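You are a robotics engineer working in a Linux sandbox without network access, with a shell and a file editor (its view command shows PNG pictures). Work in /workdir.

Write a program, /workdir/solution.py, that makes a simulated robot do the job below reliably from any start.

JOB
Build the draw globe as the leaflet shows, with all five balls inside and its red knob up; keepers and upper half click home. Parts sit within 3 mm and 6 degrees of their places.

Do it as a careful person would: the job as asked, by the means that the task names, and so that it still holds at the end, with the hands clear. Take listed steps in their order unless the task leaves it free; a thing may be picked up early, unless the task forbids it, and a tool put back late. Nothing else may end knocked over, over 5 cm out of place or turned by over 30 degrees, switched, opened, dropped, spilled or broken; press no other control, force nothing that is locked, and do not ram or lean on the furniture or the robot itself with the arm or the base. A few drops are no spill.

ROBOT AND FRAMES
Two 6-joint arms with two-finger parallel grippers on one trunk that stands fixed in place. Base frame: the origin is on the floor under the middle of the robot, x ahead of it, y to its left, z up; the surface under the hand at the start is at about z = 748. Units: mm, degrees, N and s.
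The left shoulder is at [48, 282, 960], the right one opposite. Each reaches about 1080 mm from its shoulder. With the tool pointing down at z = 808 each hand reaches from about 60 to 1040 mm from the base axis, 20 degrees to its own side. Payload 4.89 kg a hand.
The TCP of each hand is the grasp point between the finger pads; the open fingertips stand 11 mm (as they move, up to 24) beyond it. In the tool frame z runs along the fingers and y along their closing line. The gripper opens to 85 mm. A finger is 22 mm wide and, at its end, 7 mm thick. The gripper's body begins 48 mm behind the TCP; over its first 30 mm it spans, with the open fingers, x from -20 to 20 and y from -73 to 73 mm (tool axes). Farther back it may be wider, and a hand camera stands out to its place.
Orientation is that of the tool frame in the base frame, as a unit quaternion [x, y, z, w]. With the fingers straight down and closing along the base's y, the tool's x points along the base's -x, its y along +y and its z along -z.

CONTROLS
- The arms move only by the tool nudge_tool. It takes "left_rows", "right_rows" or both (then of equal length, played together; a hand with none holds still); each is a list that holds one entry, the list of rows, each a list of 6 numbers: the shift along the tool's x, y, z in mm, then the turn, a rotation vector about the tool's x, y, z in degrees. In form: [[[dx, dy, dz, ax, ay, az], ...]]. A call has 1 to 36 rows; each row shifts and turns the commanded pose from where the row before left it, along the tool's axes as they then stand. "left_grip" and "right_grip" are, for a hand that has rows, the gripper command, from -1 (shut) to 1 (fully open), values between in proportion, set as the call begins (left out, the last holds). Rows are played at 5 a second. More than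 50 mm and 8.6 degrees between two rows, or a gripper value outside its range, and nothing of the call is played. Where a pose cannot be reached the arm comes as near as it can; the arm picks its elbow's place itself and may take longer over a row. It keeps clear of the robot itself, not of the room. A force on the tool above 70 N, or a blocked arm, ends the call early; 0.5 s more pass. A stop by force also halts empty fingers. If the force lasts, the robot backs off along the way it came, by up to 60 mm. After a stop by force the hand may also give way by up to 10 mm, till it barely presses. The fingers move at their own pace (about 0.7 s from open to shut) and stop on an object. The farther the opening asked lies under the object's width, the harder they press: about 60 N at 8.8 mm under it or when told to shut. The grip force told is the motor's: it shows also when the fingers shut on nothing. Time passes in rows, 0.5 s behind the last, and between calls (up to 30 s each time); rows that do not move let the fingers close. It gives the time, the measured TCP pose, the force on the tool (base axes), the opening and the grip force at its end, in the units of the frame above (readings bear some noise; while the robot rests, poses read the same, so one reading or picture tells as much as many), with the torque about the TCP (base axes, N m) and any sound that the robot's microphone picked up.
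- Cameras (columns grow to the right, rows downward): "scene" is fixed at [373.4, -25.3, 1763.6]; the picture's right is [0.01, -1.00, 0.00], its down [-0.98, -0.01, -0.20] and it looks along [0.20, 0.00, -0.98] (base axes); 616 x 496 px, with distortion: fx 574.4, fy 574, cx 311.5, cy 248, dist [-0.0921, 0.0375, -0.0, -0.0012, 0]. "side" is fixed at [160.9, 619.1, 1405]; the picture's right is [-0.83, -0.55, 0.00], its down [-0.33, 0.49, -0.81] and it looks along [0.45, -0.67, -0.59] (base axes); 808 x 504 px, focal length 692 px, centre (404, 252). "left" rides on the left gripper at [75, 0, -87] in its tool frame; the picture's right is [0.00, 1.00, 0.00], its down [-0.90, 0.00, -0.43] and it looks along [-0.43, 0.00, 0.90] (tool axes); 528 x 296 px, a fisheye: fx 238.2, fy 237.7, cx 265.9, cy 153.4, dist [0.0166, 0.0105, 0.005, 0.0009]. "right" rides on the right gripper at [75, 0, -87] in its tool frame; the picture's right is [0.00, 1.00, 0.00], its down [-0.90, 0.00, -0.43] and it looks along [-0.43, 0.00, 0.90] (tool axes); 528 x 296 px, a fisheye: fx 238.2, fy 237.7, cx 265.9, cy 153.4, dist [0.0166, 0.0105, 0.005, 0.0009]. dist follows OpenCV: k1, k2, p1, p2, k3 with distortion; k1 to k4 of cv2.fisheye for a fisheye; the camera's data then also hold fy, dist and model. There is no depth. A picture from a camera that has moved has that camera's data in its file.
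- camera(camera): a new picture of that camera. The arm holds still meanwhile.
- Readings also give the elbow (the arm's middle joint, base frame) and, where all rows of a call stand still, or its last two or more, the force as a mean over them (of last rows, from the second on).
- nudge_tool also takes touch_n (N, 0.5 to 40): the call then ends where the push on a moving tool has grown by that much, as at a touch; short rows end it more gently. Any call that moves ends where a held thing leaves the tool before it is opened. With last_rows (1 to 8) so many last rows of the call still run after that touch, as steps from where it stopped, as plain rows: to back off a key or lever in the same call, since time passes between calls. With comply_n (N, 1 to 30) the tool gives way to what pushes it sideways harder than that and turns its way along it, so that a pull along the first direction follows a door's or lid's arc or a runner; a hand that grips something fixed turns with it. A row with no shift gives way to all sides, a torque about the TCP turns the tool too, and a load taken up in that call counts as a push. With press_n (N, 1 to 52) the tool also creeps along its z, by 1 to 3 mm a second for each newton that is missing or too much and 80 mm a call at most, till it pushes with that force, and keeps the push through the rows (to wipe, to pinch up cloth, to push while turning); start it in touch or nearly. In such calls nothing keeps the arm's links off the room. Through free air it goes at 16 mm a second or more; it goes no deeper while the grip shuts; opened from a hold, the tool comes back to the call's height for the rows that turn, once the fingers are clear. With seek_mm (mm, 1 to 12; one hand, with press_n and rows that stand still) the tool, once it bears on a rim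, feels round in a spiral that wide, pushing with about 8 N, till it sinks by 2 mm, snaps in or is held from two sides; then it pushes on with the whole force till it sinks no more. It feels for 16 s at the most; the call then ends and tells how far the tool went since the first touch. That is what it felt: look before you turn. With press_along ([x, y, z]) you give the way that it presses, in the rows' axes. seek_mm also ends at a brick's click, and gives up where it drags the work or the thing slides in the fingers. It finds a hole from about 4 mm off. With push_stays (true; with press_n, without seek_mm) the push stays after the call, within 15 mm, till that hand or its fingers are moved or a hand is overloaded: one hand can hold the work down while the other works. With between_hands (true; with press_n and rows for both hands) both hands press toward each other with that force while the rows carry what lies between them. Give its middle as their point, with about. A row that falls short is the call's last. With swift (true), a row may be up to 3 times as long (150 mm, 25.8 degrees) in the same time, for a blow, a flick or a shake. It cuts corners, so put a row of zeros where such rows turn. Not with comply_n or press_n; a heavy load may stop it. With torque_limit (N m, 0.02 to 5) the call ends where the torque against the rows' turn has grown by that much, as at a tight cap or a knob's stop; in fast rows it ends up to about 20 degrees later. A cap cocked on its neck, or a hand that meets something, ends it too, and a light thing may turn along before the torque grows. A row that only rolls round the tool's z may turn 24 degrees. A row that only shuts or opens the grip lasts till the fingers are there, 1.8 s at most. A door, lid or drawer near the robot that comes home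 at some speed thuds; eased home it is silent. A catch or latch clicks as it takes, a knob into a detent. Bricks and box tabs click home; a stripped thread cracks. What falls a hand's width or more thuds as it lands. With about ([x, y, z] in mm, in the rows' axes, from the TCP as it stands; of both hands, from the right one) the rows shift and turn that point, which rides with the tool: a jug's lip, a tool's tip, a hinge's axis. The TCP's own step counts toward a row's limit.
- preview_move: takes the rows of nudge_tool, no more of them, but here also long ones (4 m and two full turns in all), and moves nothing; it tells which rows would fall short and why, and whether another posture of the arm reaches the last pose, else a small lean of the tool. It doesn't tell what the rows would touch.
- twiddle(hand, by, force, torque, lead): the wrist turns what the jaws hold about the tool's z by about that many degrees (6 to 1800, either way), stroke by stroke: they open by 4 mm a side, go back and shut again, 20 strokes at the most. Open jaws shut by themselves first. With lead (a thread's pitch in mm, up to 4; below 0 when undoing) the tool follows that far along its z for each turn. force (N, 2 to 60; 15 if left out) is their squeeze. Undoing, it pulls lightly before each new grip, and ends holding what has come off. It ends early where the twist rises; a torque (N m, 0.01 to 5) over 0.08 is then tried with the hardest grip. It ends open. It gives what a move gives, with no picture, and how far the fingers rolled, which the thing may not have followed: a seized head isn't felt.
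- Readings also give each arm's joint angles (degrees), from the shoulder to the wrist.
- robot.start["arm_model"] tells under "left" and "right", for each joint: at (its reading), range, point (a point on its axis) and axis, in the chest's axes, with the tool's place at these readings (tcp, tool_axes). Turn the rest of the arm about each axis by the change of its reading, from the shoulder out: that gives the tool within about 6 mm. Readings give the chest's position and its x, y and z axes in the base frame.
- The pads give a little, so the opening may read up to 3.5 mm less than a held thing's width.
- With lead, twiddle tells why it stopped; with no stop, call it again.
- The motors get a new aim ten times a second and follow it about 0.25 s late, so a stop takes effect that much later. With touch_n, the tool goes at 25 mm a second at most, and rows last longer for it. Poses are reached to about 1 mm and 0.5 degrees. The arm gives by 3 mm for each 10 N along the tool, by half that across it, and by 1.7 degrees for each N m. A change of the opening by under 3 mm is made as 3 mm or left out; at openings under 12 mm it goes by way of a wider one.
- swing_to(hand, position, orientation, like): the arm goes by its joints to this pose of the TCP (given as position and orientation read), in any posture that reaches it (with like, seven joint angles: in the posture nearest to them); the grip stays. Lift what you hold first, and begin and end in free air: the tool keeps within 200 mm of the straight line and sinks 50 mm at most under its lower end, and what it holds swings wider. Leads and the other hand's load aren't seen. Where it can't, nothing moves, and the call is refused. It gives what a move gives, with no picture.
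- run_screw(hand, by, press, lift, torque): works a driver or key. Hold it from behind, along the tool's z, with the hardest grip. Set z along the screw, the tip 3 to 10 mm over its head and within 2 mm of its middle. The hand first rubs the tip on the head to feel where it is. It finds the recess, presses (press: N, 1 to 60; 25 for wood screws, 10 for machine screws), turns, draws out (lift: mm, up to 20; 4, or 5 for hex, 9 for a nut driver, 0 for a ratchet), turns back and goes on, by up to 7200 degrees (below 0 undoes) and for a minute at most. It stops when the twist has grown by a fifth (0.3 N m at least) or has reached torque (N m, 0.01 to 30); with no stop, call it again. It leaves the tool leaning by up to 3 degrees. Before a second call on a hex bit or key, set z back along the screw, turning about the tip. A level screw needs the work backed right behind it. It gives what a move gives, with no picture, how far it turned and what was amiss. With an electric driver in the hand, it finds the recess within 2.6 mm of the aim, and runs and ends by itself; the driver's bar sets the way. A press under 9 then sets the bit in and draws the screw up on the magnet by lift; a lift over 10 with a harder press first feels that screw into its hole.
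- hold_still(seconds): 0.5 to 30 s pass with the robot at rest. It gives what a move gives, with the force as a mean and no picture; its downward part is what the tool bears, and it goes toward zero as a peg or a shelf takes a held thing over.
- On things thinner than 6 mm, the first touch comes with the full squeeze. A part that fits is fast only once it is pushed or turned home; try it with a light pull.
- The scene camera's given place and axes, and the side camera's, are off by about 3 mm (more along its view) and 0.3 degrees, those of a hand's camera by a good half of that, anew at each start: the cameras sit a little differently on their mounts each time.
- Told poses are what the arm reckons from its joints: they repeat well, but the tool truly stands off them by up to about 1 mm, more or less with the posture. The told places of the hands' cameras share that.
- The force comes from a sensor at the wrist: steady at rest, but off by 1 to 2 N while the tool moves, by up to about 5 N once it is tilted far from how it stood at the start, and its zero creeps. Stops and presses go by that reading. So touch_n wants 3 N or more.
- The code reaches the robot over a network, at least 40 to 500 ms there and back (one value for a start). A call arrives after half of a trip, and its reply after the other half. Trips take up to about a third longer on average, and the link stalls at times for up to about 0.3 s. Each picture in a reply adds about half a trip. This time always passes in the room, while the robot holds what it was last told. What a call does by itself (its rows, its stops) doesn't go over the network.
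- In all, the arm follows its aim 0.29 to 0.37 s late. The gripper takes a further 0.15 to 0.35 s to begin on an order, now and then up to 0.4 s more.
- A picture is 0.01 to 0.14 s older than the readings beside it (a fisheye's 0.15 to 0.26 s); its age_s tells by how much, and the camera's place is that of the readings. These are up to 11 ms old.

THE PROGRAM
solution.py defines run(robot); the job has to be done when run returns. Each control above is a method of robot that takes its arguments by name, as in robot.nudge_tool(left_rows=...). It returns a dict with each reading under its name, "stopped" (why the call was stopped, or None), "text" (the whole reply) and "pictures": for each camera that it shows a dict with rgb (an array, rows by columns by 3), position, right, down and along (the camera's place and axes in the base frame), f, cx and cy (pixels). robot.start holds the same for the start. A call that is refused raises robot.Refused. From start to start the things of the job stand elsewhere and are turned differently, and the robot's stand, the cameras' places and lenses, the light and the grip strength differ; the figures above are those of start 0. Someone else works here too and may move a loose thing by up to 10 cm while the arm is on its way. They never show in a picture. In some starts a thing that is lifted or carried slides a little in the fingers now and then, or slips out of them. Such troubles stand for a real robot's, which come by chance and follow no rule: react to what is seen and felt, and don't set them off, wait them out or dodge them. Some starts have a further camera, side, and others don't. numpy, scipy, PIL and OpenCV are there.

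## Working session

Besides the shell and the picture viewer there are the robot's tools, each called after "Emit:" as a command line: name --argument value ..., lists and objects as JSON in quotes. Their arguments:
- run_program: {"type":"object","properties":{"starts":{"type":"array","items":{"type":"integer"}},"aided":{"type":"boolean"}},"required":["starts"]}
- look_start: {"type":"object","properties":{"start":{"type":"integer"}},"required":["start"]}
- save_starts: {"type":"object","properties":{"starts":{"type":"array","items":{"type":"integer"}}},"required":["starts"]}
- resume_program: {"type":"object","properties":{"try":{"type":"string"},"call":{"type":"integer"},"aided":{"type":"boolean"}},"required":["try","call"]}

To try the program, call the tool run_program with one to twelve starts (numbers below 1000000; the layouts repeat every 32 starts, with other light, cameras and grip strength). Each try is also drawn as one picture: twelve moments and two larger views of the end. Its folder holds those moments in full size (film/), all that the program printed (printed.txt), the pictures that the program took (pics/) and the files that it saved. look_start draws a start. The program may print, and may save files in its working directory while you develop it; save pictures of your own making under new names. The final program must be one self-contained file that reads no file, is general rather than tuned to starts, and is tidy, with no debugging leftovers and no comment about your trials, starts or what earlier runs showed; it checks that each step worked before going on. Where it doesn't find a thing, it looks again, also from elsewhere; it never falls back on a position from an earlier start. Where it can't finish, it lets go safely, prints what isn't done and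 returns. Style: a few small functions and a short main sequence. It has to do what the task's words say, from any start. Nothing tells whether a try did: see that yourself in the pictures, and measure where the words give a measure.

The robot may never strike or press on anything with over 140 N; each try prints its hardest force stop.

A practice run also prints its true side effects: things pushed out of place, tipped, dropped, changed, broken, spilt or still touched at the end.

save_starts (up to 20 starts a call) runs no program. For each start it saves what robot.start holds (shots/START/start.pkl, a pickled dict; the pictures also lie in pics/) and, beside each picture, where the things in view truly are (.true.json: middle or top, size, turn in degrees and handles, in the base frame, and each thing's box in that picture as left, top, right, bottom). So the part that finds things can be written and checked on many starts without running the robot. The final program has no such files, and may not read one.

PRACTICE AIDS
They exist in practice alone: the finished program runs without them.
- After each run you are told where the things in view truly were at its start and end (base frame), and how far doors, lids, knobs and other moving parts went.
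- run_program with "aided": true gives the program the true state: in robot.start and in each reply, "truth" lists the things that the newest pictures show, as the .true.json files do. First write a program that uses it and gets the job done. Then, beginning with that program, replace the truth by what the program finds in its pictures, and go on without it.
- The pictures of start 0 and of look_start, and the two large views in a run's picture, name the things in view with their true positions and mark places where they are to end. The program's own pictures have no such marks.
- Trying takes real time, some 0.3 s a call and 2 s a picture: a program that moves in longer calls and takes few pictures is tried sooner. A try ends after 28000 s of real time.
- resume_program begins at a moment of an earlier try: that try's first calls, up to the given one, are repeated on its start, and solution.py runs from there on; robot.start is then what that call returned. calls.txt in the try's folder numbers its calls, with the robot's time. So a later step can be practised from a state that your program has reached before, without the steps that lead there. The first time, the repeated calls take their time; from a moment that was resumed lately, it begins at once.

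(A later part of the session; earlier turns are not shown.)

View /workdir/v/m0.jpg

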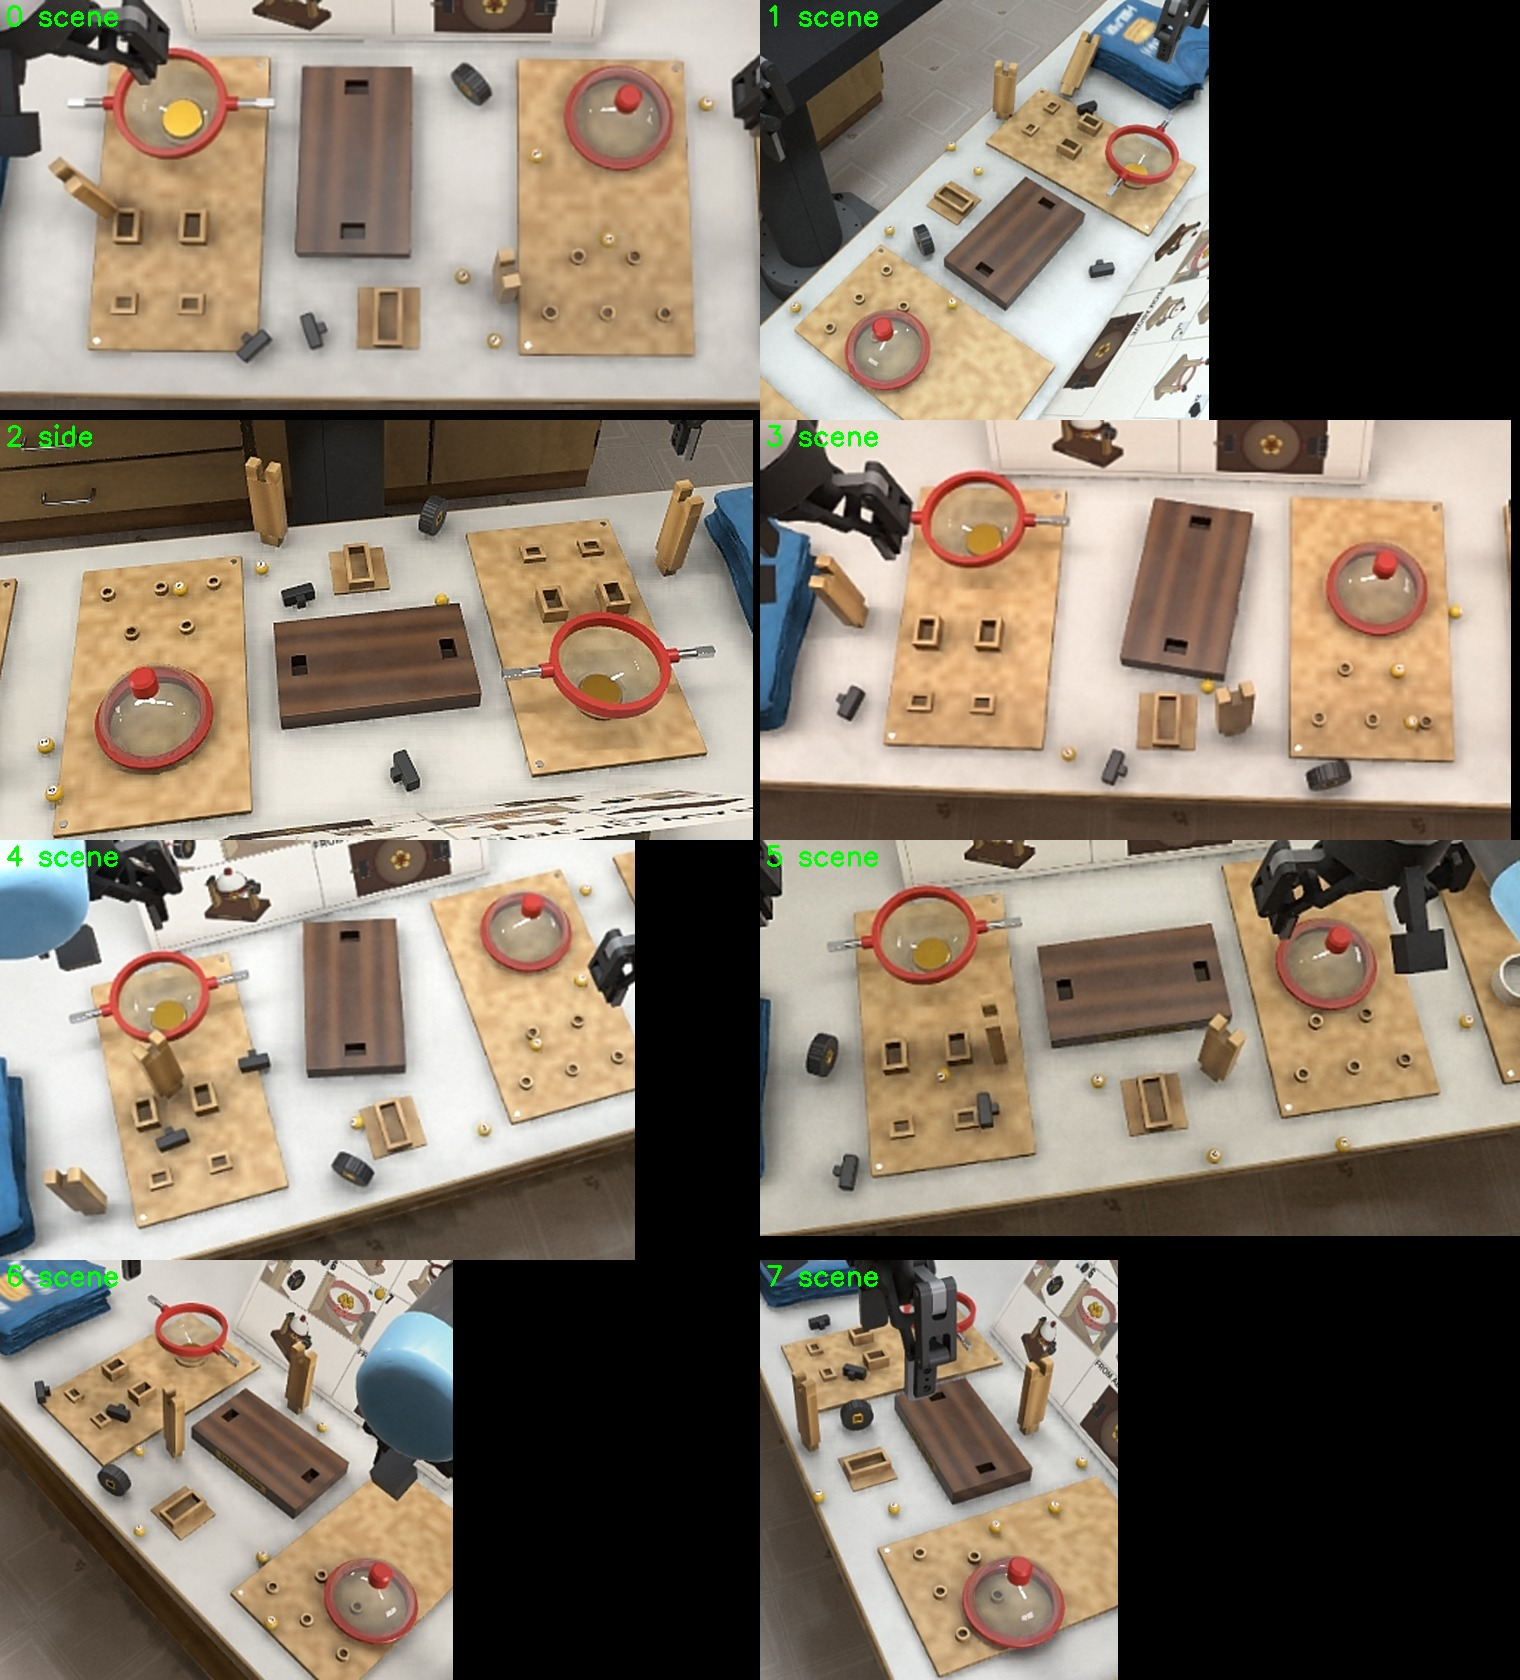

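View /workdir/v/m1.jpg

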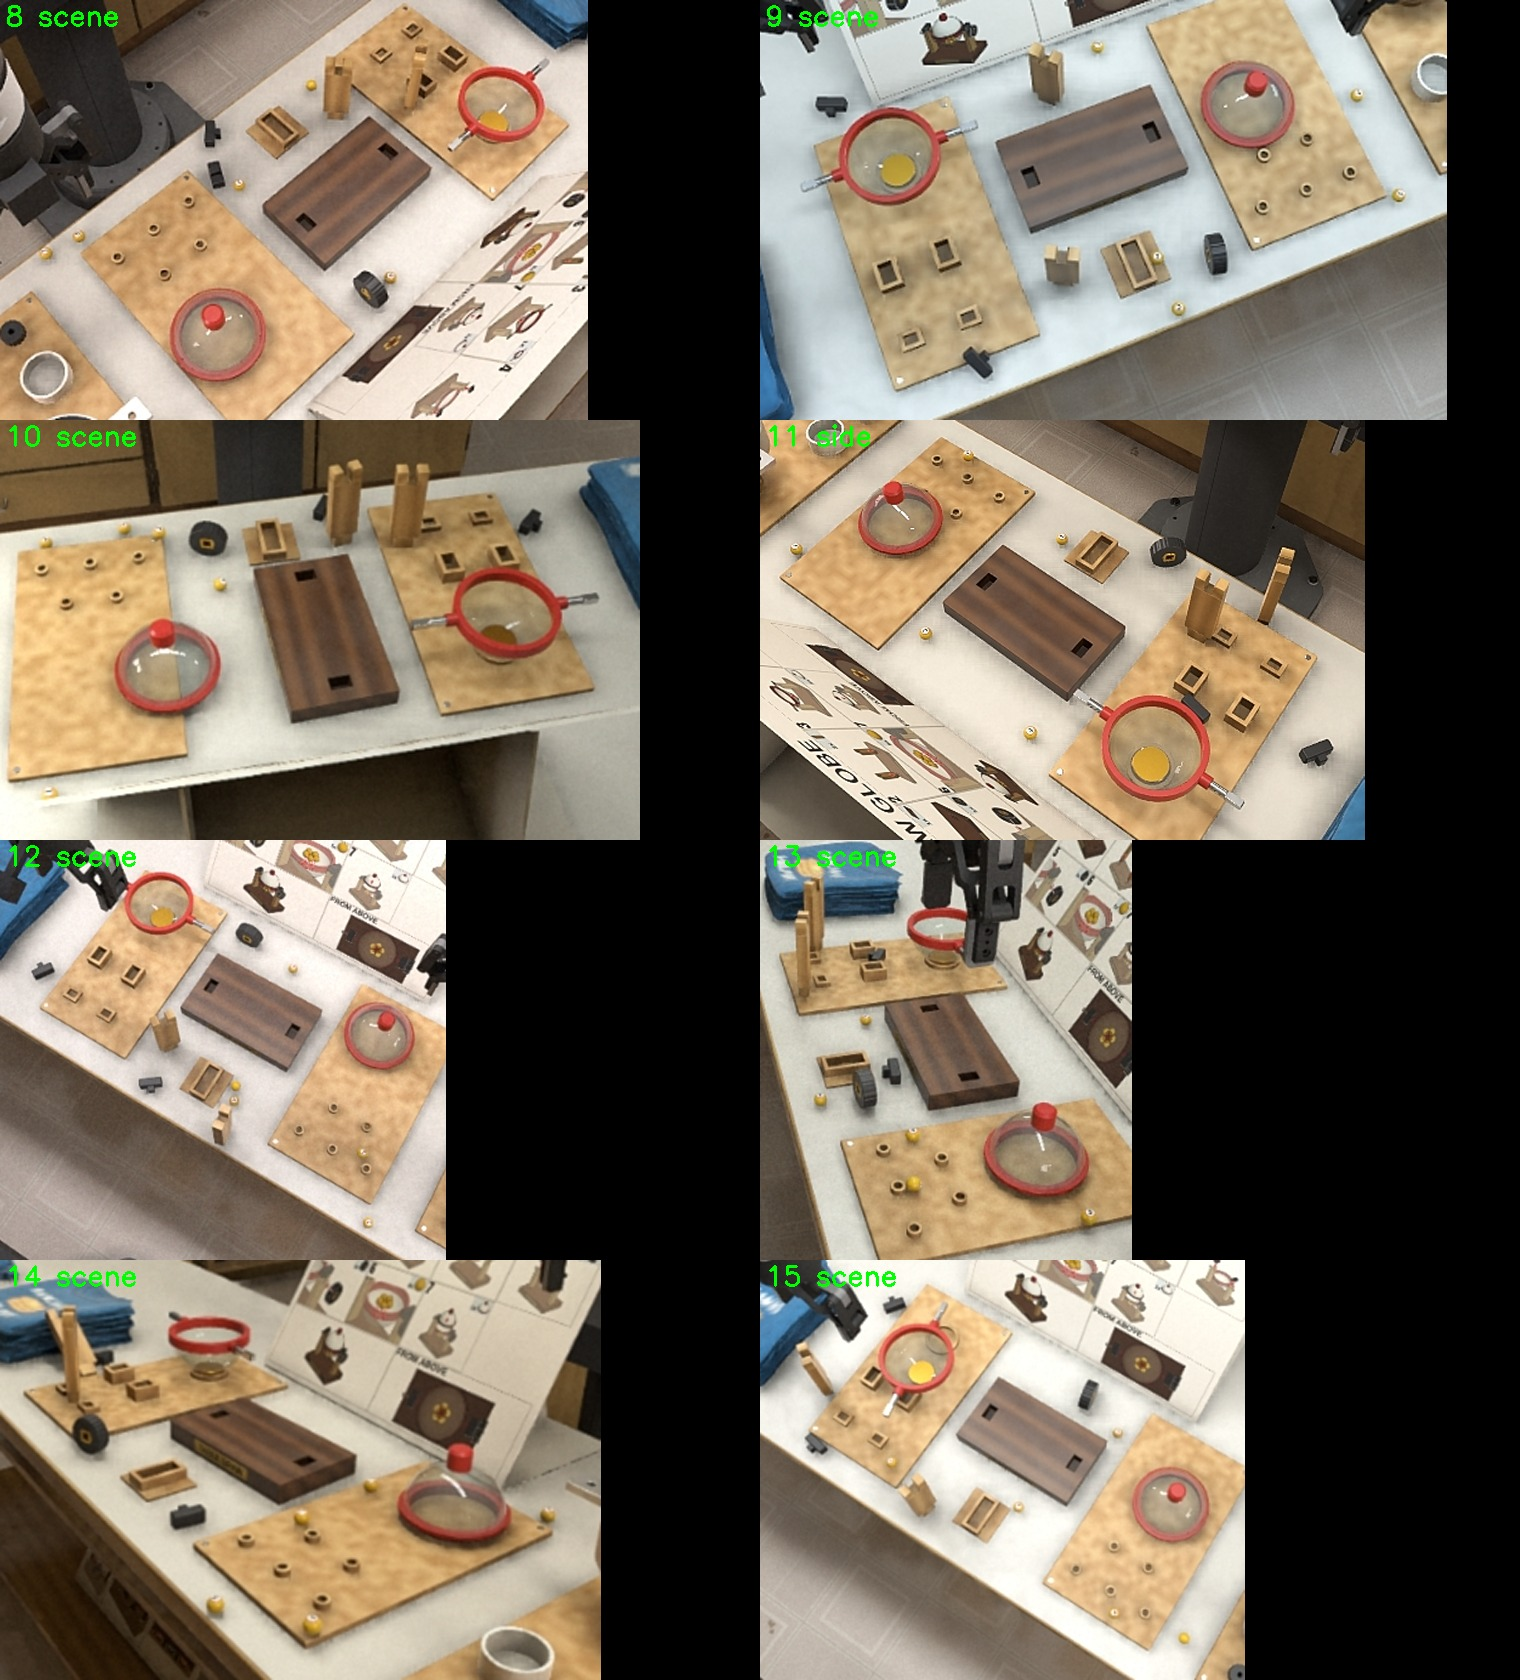

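View /workdir/v/m2.jpg

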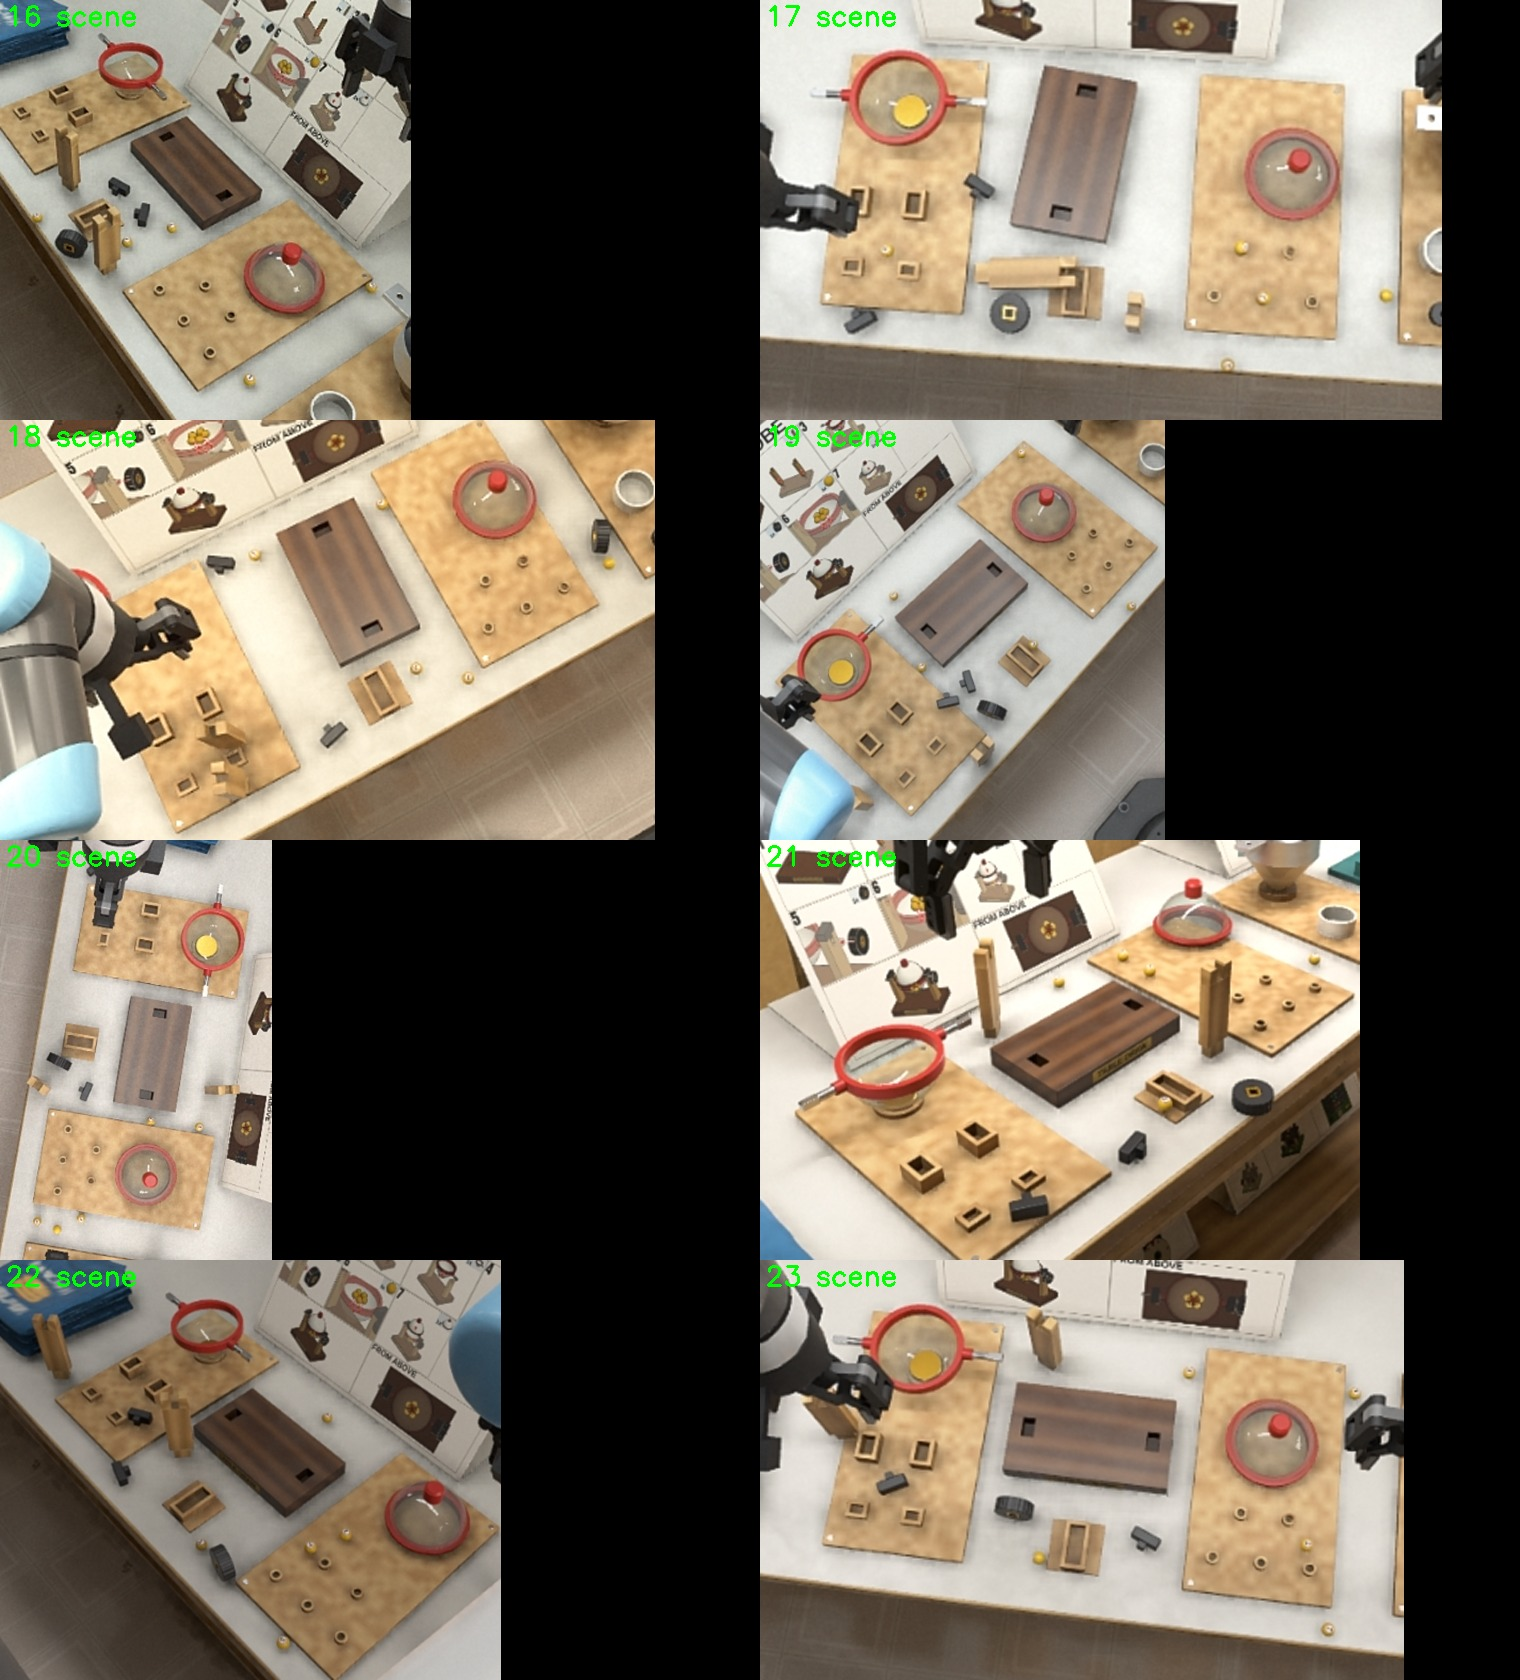

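View /workdir/v/m3.jpg

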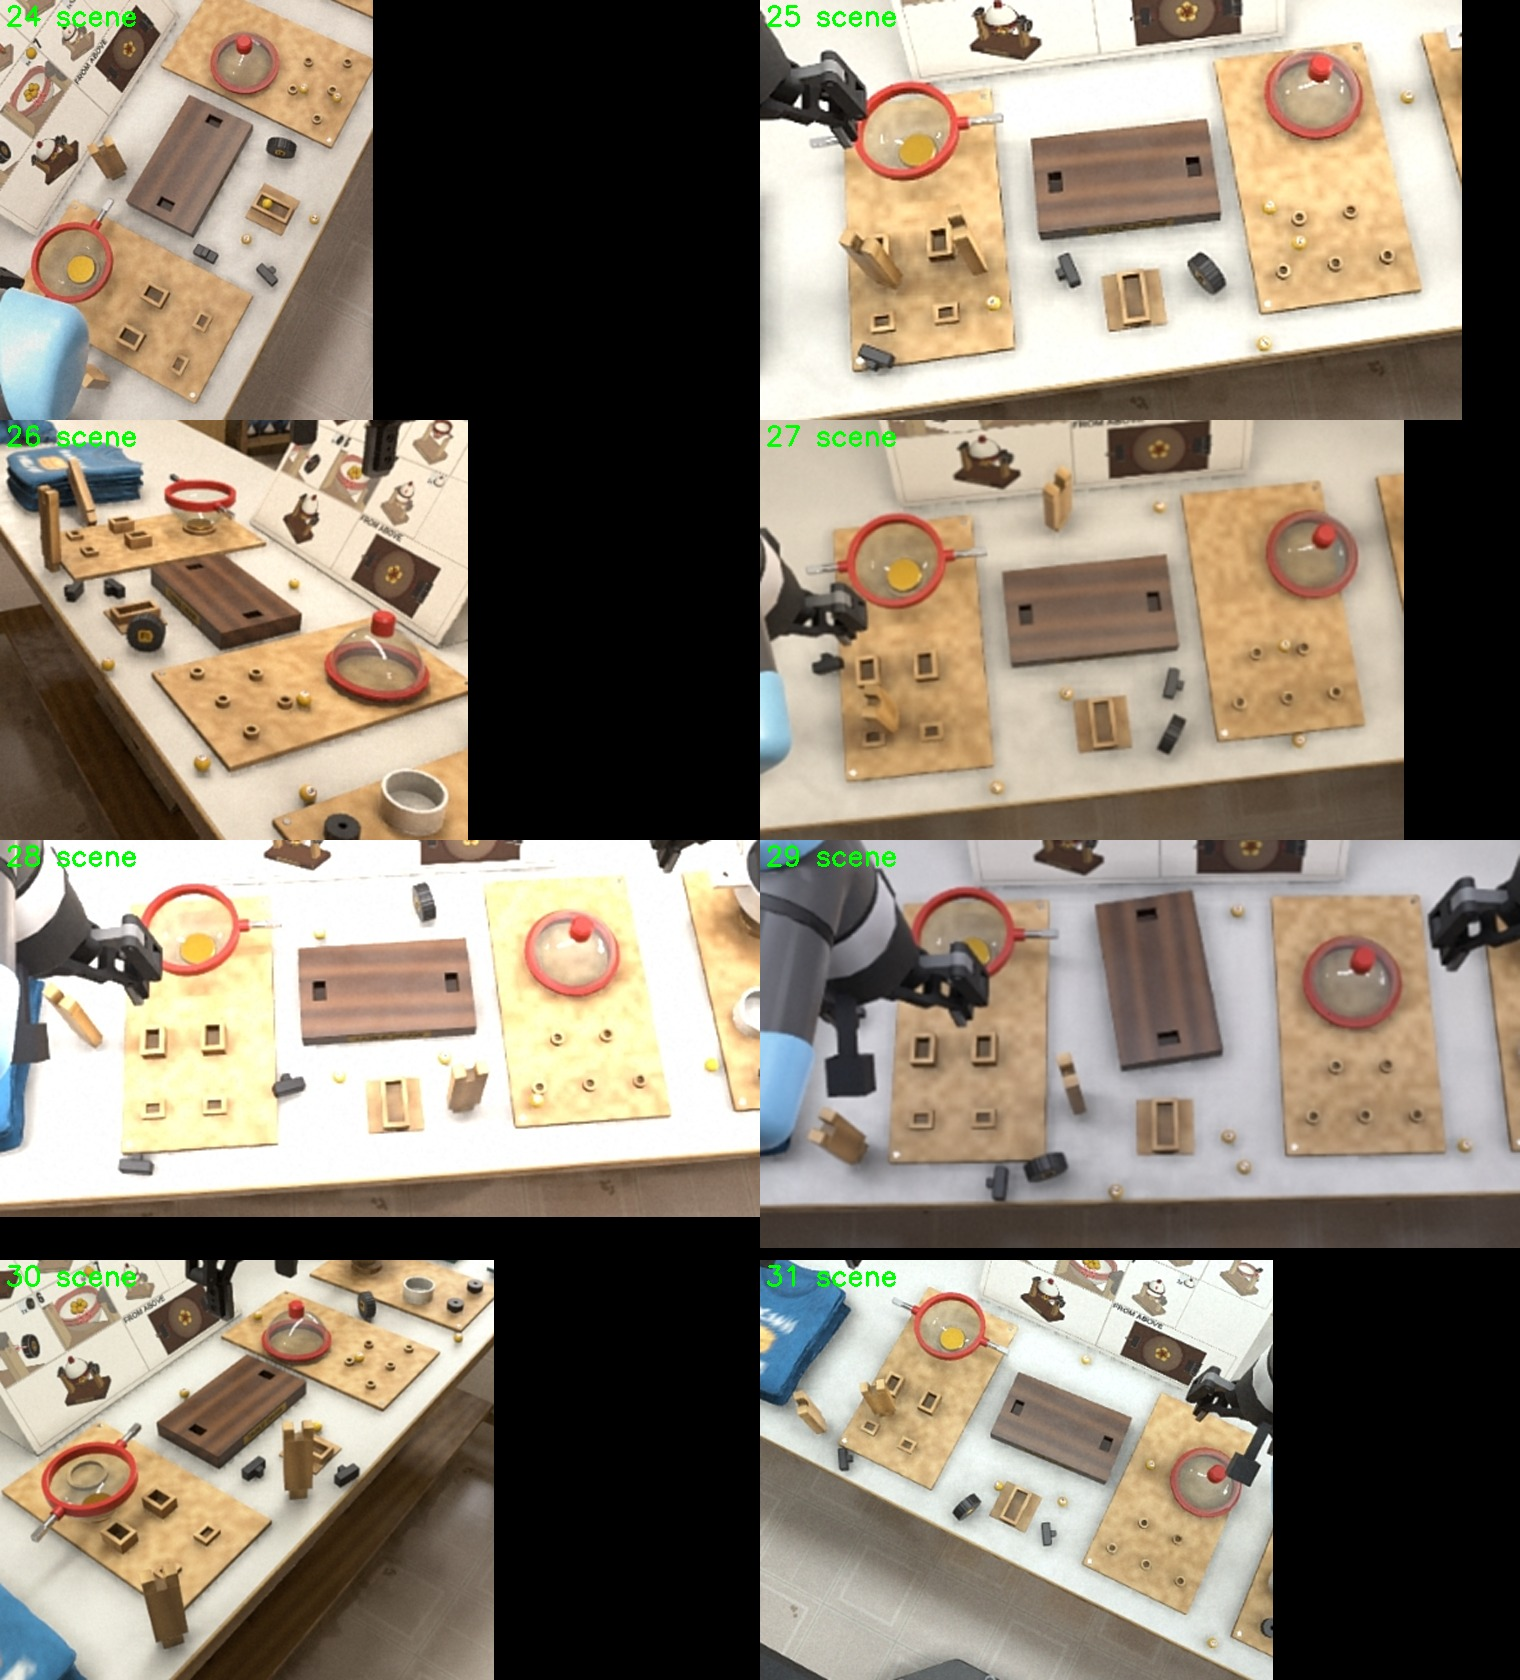

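```bash
cd /workdir; cat > solution.py <<'E'
import numpy as np, time
from scipy.spatial.transform import Rotation as Rot
A=np.array
CAM_P=A([75,0,-87.]); CAM_R=A([[0,1,0],[-0.9026,0,-0.4304],[-0.4304,0,0.9026]]).T
def unit(v): v=A(v,float); return v/np.linalg.norm(v)
class Bot:
    def __init__(s,r): s.r=r; s.last=r.start
    def pose(s,h): return A(s.last[h+'_position']),Rot.from_quat(s.last[h+'_orientation']).as_matrix()
    def go(s,h,p,R,step=45,**k):
        p0,R0=s.pose(h); rv=Rot.from_matrix(R0.T@R).as_rotvec(degrees=True)
        n=int(max(1,np.ceil(np.linalg.norm(p-p0)/step),np.ceil(np.linalg.norm(rv)/8)))
        rows=[];Rc=R0
        for i in range(n):
            rows.append([*(Rc.T@(p-p0)/n),*(rv/n)]); Rc=Rc@Rot.from_rotvec(rv/n,degrees=True).as_matrix()
        t=time.time()
        s.last=s.r.nudge_tool(**{h+'_rows':[[list(map(float,r)) for r in rows]]},**k)
        p1,R1=s.pose(h)
        print(h,n,'t',s.last['t'],'err',np.round(p1-p,1),np.round(Rot.from_matrix(R1.T@R).as_rotvec(degrees=True),2),s.last['stopped'],list(s.last.get('pictures',{})),s.last[h+'_joint angles'],round(time.time()-t,1))
    def view(s,h,target,d,dist,up=(0,0,1)):
        z=unit(d); x=unit(np.cross(z,up)); y=np.cross(z,x)
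        # picture upside down keeps the camera on the near side
        C=np.stack([-x,-y,z],1); R=C@CAM_R.T
        p=A(target)-dist*z-R@CAM_P
        s.go(h,p,R); s.r.camera(camera=h)
def run(robot):
    b=Bot(robot)
    D=np.diag([-1.,1,-1])
    b.go('left',A([560,330,1100.]),D); print(b.last['text'])
    b.go('right',A([560,-330,1100.]),D)
    d=[0.85,0,-0.53]
    b.view('left',[930,150,900],d,230)
    b.view('left',[880,150,830],d,180)
    b.view('left',[880,50,830],d,180)
    b.view('left',[880,-40,830],[0.7,0,-0.7],220)
    b.view('left',[930,-40,900],d,200)
    b.go('left',A([620,238,1000.]),D)
    b.view('left',[705,238,800],[0.1,0,-1],180)
    b.view('left',[705,238,800],[0.5,0,-1],180)
    b.view('left',[705,160,800],[0.3,0,-1],150)
    b.view('left',[617,310,860],[0.3,0,-1],150)
    b.view('left',[490,130,750],[0.1,0,-1],150)
    b.view('left',[490,130,750],[0.7,0,-1],160)
    b.view('left',[592,65,764],[0.1,0,-1],150)
    b.view('left',[664,65,764],[0.1,0,-1],170)
    b.go('left',A([560,330,1000.]),D)
    b.view('right',[710,-195,785],[0.1,0,-1],200)
    b.view('right',[710,-195,785],[0.8,0,-1],200)
    b.view('right',[742,-49,761],[0.5,0,-1],160)
    b.go('right',A([560,-130,1000.]),D)
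    b.view('right',[539,-79,800],[0.3,0.5,-0.6],190)
    b.view('right',[539,-79,850],[0.1,0,-1],140)
    print(b.r.camera(camera='scene')['text'])
E
```

```text
(no output)
```

Emit:
run_program --starts '[0]' --aided true

```text
start 0: the program ran to its end; ended at 45 s after 42 calls; force stops 0; side effects: none; picture: runs/003_start0/film.png
truly, at the start (base frame, mm): draw globe base middle [664.0, 65.0, 752.0], turned -180.0 degrees; forked upright middle [617.0, 310.0, 807.0], turned -48.0 degrees; forked upright middle [539.0, -79.0, 799.0], turned -79.0 degrees; lower globe half middle [705.0, 238.0, 779.0], turned -90.0 degrees; number ball middle [488.0, -72.0, 747.0], turned -140.0 degrees; number ball middle [670.0, -113.0, 755.0], turned -159.0 degrees; number ball middle [550.0, -41.0, 747.0], turned -144.0 degrees; number ball middle [729.0, -286.0, 747.0], turned -175.0 degrees; number ball middle [586.0, -182.0, 755.0], turned -18.0 degrees; hand wheel middle [742.0, -49.0, 761.0], turned -46.0 degrees; axle keeper middle [483.0, 159.0, 756.0], turned -108.0 degrees; axle keeper middle [497.0, 99.0, 748.0], turned -70.0 degrees; upper globe half middle [710.0, -195.0, 785.0], turned -90.0 degrees; batter funnel middle [705.0, -415.0, 800.0], turned -90.0 degrees; drip catcher middle [580.0, -380.0, 761.0], turned -90.0 degrees; thumb nut middle [510.0, -380.0, 756.0], turned -90.0 degrees
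truly, at the end (base frame, mm): draw globe base middle [678.0, 38.0, 752.0], turned -179.0 degrees; forked upright middle [648.0, 227.0, 765.0], turned -179.0 degrees; forked upright middle [539.0, -79.0, 799.0], turned -79.0 degrees; lower globe half middle [705.0, 238.0, 779.0], turned -91.0 degrees; number ball middle [488.0, -72.0, 747.0], turned -140.0 degrees; number ball middle [670.0, -113.0, 755.0], turned -159.0 degrees; number ball middle [550.0, -41.0, 747.0], turned -144.0 degrees; number ball middle [729.0, -286.0, 747.0], turned -175.0 degrees; number ball middle [586.0, -182.0, 755.0], turned -18.0 degrees; hand wheel middle [742.0, -49.0, 761.0], turned -46.0 degrees; axle keeper middle [483.0, 159.0, 756.0], turned -108.0 degrees; axle keeper middle [497.0, 99.0, 748.0], turned -70.0 degrees; upper globe half middle [710.0, -195.0, 785.0], turned -90.0 degrees; folded blue t-shirt middle [606.0, 508.0, 791.0], turned -90.0 degrees; folded blue t-shirt middle [608.0, 515.0, 771.0], turned -89.0 degrees; folded blue t-shirt middle [596.0, 509.0, 750.0], turned -91.0 degrees
60.1]
chest axes: [[1.0, 0.0001, 0.0001], [-0.0001, 1.0, -0.0001], [-0.0001, 0.0001, 1.0]]
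right 2 t 2.6 err [-0.8 -0.3 -0.4] [0.11 0.11 0.  ] None [] [-5.2, -0.1, 0.0, 96.5, 96.4, 89.9, -5.2] 0.7
left 8 t 5.0 err [-1.3  0.1 -0.3] [-0.17 -0.4  -0.19] None [] [11.4, 36.5, 0.0, 77.8, 146.1, 95.9, 9.5] 1.3
left 3 t 6.6 err [1.6 0.2 0.5] [-0.08  0.32  0.14] None [] [11.6, 42.5, 0.0, 83.6, 158.4, 96.2, 9.9] 1.1
left 3 t 8.2 err [ 0.2  0.1 -0.8] [ 0.33  0.18 -0.1 ] None [] [19.5, 47.5, 0.0, 73.9, 152.5, 100.7, 16.5] 0.8
left 3 t 9.9 err [ 0.  -0.1  0.9] [ 0.02 -0.05  0.11] None [] [24.6, 52.5, 0.0, 51.0, 121.2, 98.0, 23.5] 1.0
left 2 t 11.3 err [ 0.2  0.6 -1.2] [ 0.03 -0.15  0.11] None [] [24.6, 53.5, 0.0, 49.3, 132.7, 102.9, 21.2] 0.8
left 9 t 14.1 err [ 0.5 -0.1  0. ] [-0.23  0.34 -0.11] None [] [4.8, 14.0, 0.0, 95.5, 109.8, 89.9, 4.7] 1.7
left 4 t 15.7 err [-0.9  0.3 -0.2] [ 0.04 -0.25 -0.23] None [] [3.6, 44.2, 0.0, 65.3, 89.6, 88.8, 3.2] 1.0
left 3 t 17.4 err [ 0.4  0.2 -0.1] [ 0.   -0.15  0.23] None [] [4.3, 30.9, 0.0, 91.4, 123.2, 90.1, 4.5] 0.8
left 2 t 18.9 err [ 0.5  0.3 -0.7] [-0.01 -0.04  0.11] None [] [10.0, 42.1, 0.0, 74.4, 107.8, 88.5, 10.0] 0.8
left 5 t 20.9 err [-1.   0.2  0.8] [-0.24  0.08  0.1 ] None [] [-2.3, 22.7, 0.0, 96.4, 110.4, 90.2, -2.2] 1.0
left 6 t 23.1 err [ 0.1  1.1 -1.5] [ 0.36  0.09 -0.05] None [] [15.7, 31.2, 0.0, 102.8, 114.9, 85.2, 14.7] 1.5
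left 4 t 24.9 err [ 0.1  0.3 -0. ] [ 0.22  0.14 -0.13] None [] [20.8, 20.6, 0.0, 125.9, 155.5, 93.5, 20.4] 1.0
left 4 t 26.7 err [ 0.3 -0.3 -0.4] [-0.02 -0.25  0.11] None [] [18.4, 43.3, 0.0, 78.0, 102.2, 83.7, 17.4] 0.9
left 2 t 28.1 err [-0.7  0.2  0.1] [-0.11  0.2  -0.02] None [] [16.8, 49.6, 0.0, 62.7, 93.6, 84.3, 15.9] 0.8
left 8 t 30.9 err [0.7 0.4 0.4] [-0.11 -0.23 -0.11] None [] [-5.2, 3.5, 0.0, 107.7, 111.0, 89.9, -5.2] 1.5
right 7 t 33.1 err [ 0.1  0.3 -0.2] [ 0.07 -0.25  0.25] None [] [6.8, 46.3, 0.0, 60.9, 87.3, 87.6, 6.2] 1.2
right 5 t 35.1 err [-0.3 -0.5 -0. ] [-0.34  0.27  0.04] None [] [9.1, 27.0, 0.0, 103.1, 143.3, 92.4, 8.8] 1.3
right 4 t 37.0 err [-0.2  1.   0.2] [ 0.34  0.07 -0.12] None [] [18.6, 48.5, 0.0, 69.4, 119.0, 90.1, 18.7] 1.0
right 7 t 39.5 err [ 0.5 -0.5  0.9] [ 0.    0.23 -0.11] None [] [16.7, 12.6, 0.0, 97.1, 110.0, 90.0, 16.8] 1.2
right 8 t 41.9 err [-0.3 -0.1  0.6] [ 0.02 -0.44  0.22] None [] [14.4, 14.4, 0.0, 122.5, 150.1, 77.2, -43.3] 1.7
right 9 t 44.6 err [ 0.1 -0.1 -0.9] [ 0.17 -0.14 -0.32] None [] [18.7, 31.8, 0.0, 85.6, 98.5, 83.6, 17.9] 1.5
taken
```

```bash
cd /workdir; ls runs/003_start0 runs/003_start0/pics | head -80; head -40 runs/003_start0/printed.txt; head -8 runs/003_start0/calls.txt; cat > mont.py <<'E'
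import sys,cv2,numpy as np,glob
out,scale,cols=sys.argv[1],float(sys.argv[2]),int(sys.argv[3])
T=[]
for f in sys.argv[4:]:
    im=cv2.imread(f); im=cv2.resize(im,None,fx=scale,fy=scale,interpolation=cv2.INTER_CUBIC if scale>1 else cv2.INTER_AREA)
    cv2.putText(im,f.split('/')[-1][:-4],(4,16),0,0.5,(0,200,0),2); T.append(im)
h=max(t.shape[0] for t in T); w=max(t.shape[1] for t in T)
T=[np.pad(t,((0,h-t.shape[0]),(0,w-t.shape[1]),(0,0))) for t in T]
while len(T)%cols: T.append(np.zeros_like(T[0]))
cv2.imwrite(out,np.vstack([np.hstack(T[i:i+cols]) for i in range(0,len(T),cols)]),[1,93])
E
P=(runs/003_start0/pics/*left.png runs/003_start0/pics/*right.png); echo ${P[@]}
```

```text
runs/003_start0:
calls.txt
film
film.png
pics
printed.txt
solution.py

runs/003_start0/pics:
000_left.json
000_left.png
000_right.json
000_right.png
000_scene.json
000_scene.png
000_side.json
000_side.png
004_left.json
004_left.png
007_left.json
007_left.png
009_left.json
009_left.png
011_left.json
011_left.png
014_left.json
014_left.png
017_left.json
017_left.png
020_left.json
020_left.png
022_left.json
022_left.png
024_left.json
024_left.png
027_left.json
027_left.png
029_left.json
029_left.png
031_left.json
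031_left.png
034_left.json
034_left.png
037_right.json
037_right.png
040_right.json
040_right.png
042_right.json
042_right.png
046_right.json
046_right.png
049_right.json
049_right.png
050_scene.json
050_scene.png
left 3 t 1.4 err [0.4 0.5 0.1] [-0.23  0.11  0.  ] None [] [-5.2, 0.0, 0.0, 96.3, 96.4, 89.8, -5.2] 0.8
t: 1.4
left_position: [560.4, 330.5, 1100.1]
left_orientation: [0.0, 1.0, -0.002, 0.001]
left_contact_force: [0.1, -1.1, 0.3]
left_ft_torque: [0.18, 0.02, 0.01]
left_finger_gap: 85.3
left_gripper_force: 0.1
left_joint angles: [-5.2, 0.0, 0.0, 96.3, 96.4, 89.8, -5.2]
left_elbow: [60.1, 413.0, 1384.8]
right_position: [599.2, -276.6, 1092.1]
right_orientation: [0.0, 1.0, 0.0, 0.0]
right_contact_force: [-0.3, -0.1, 0.6]
right_ft_torque: [0.01, -0.05, -0.01]
right_finger_gap: 85.3
right_gripper_force: 0.0
right_joint angles: [1.0, 7.1, 0.0, 89.9, 97.0, 90.0, 1.0]
right_elbow: [111.9, -412.0, 1382.1]
left joints allow a turn about the tool's z of: [170.0, -180.0]
chest position: [-0.2, 0.1, 960.1]
chest axes: [[1.0, 0.0001, 0.0001], [-0.0001, 1.0, -0.0001], [-0.0001, 0.0001, 1.0]]
right 2 t 2.6 err [-0.8 -0.3 -0.4] [0.11 0.11 0.  ] None [] [-5.2, -0.1, 0.0, 96.5, 96.4, 89.9, -5.2] 0.7
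left 8 t 5.0 err [-1.3  0.1 -0.3] [-0.17 -0.4  -0.19] None [] [11.4, 36.5, 0.0, 77.8, 146.1, 95.9, 9.5] 1.3
left 3 t 6.6 err [1.6 0.2 0.5] [-0.08  0.32  0.14] None [] [11.6, 42.5, 0.0, 83.6, 158.4, 96.2, 9.9] 1.1
left 3 t 8.2 err [ 0.2  0.1 -0.8] [ 0.33  0.18 -0.1 ] None [] [19.5, 47.5, 0.0, 73.9, 152.5, 100.7, 16.5] 0.8
left 3 t 9.9 err [ 0.  -0.1  0.9] [ 0.02 -0.05  0.11] None [] [24.6, 52.5, 0.0, 51.0, 121.2, 98.0, 23.5] 1.0
left 2 t 11.3 err [ 0.2  0.6 -1.2] [ 0.03 -0.15  0.11] None [] [24.6, 53.5, 0.0, 49.3, 132.7, 102.9, 21.2] 0.8
left 9 t 14.1 err [ 0.5 -0.1  0. ] [-0.23  0.34 -0.11] None [] [4.8, 14.0, 0.0, 95.5, 109.8, 89.9, 4.7] 1.7
left 4 t 15.7 err [-0.9  0.3 -0.2] [ 0.04 -0.25 -0.23] None [] [3.6, 44.2, 0.0, 65.3, 89.6, 88.8, 3.2] 1.0
left 3 t 17.4 err [ 0.4  0.2 -0.1] [ 0.   -0.15  0.23] None [] [4.3, 30.9, 0.0, 91.4, 123.2, 90.1, 4.5] 0.8
left 2 t 18.9 err [ 0.5  0.3 -0.7] [-0.01 -0.04  0.11] None [] [10.0, 42.1, 0.0, 74.4, 107.8, 88.5, 10.0] 0.8
left 5 t 20.9 err [-1.   0.2  0.8] [-0.24  0.08  0.1 ] None [] [-2.3, 22.7, 0.0, 96.4, 110.4, 90.2, -2.2] 1.0
left 6 t 23.1 err [ 0.1  1.1 -1.5] [ 0.36  0.09 -0.05] None [] [15.7, 31.2, 0.0, 102.8, 114.9, 85.2, 14.7] 1.5
left 4 t 24.9 err [ 0.1  0.3 -0. ] [ 0.22  0.14 -0.13] None [] [20.8, 20.6, 0.0, 125.9, 155.5, 93.5, 20.4] 1.0
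left 4 t 26.7 err [ 0.3 -0.3 -0.4] [-0.02 -0.25  0.11] None [] [18.4, 43.3, 0.0, 78.0, 102.2, 83.7, 17.4] 0.9
left 2 t 28.1 err [-0.7  0.2  0.1] [-0.11  0.2  -0.02] None [] [16.8, 49.6, 0.0, 62.7, 93.6, 84.3, 15.9] 0.8
left 8 t 30.9 err [0.7 0.4 0.4] [-0.11 -0.23 -0.11] None [] [-5.2, 3.5, 0.0, 107.7, 111.0, 89.9, -5.2] 1.5
right 7 t 33.1 err [ 0.1  0.3 -0.2] [ 0.07 -0.25  0.25] None [] [6.8, 46.3, 0.0, 60.9, 87.3, 87.6, 6.2] 1.2
right 5 t 35.1 err [-0.3 -0.5 -0. ] [-0.34  0.27  0.04] None [] [9.1, 27.0, 0.0, 103.1, 143.3, 92.4, 8.8] 1.3
right 4 t 37.0 err [-0.2  1.   0.2] [ 0.34  0.07 -0.12] None [] [18.6, 48.5, 0.0, 69.4, 119.0, 90.1, 18.7] 1.0
1 1.4 s nudge_tool
2 2.6 s nudge_tool
3 5.0 s nudge_tool
4 5.1 s camera
5 6.6 s nudge_tool
6 6.7 s camera
7 8.2 s nudge_tool
8 8.3 s camera
runs/003_start0/pics/000_left.png runs/003_start0/pics/004_left.png runs/003_start0/pics/007_left.png runs/003_start0/pics/009_left.png runs/003_start0/pics/011_left.png runs/003_start0/pics/014_left.png runs/003_start0/pics/017_left.png runs/003_start0/pics/020_left.png runs/003_start0/pics/022_left.png runs/003_start0/pics/024_left.png runs/003_start0/pics/027_left.png runs/003_start0/pics/029_left.png runs/003_start0/pics/031_left.png runs/003_start0/pics/034_left.png runs/003_start0/pics/000_right.png runs/003_start0/pics/037_right.png runs/003_start0/pics/040_right.png runs/003_start0/pics/042_right.png runs/003_start0/pics/046_right.png runs/003_start0/pics/049_right.png
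```

```bash
cd /workdir/runs/003_start0/pics; python3 /workdir/mont.py /workdir/v/a.jpg 1.8 2 004_left.png 007_left.png 009_left.png 011_left.png 014_left.png 017_left.png;  python3 /workdir/mont.py /workdir/v/b.jpg 1.8 2 020_left.png 022_left.png 024_left.png 027_left.png 029_left.png 031_left.png; python3 /workdir/mont.py /workdir/v/c.jpg 1.8 2 034_left.png 037_right.png 040_right.png 042_right.png 046_right.png 049_right.png; cat 004_left.json
```

```text
{"position": [733.4, 151.8, 1021.2], "right": [0.0045, 1.0, -0.0017], "down": [0.5319, -0.0009, 0.8468], "along": [0.8468, -0.0048, -0.5319], "f": 238.2, "cx": 265.9, "cy": 153.4, "fy": 237.7, "dist": [0.0166, 0.0105, 0.005, 0.0009], "model": "fisheye", "age_s": 0.231}
```

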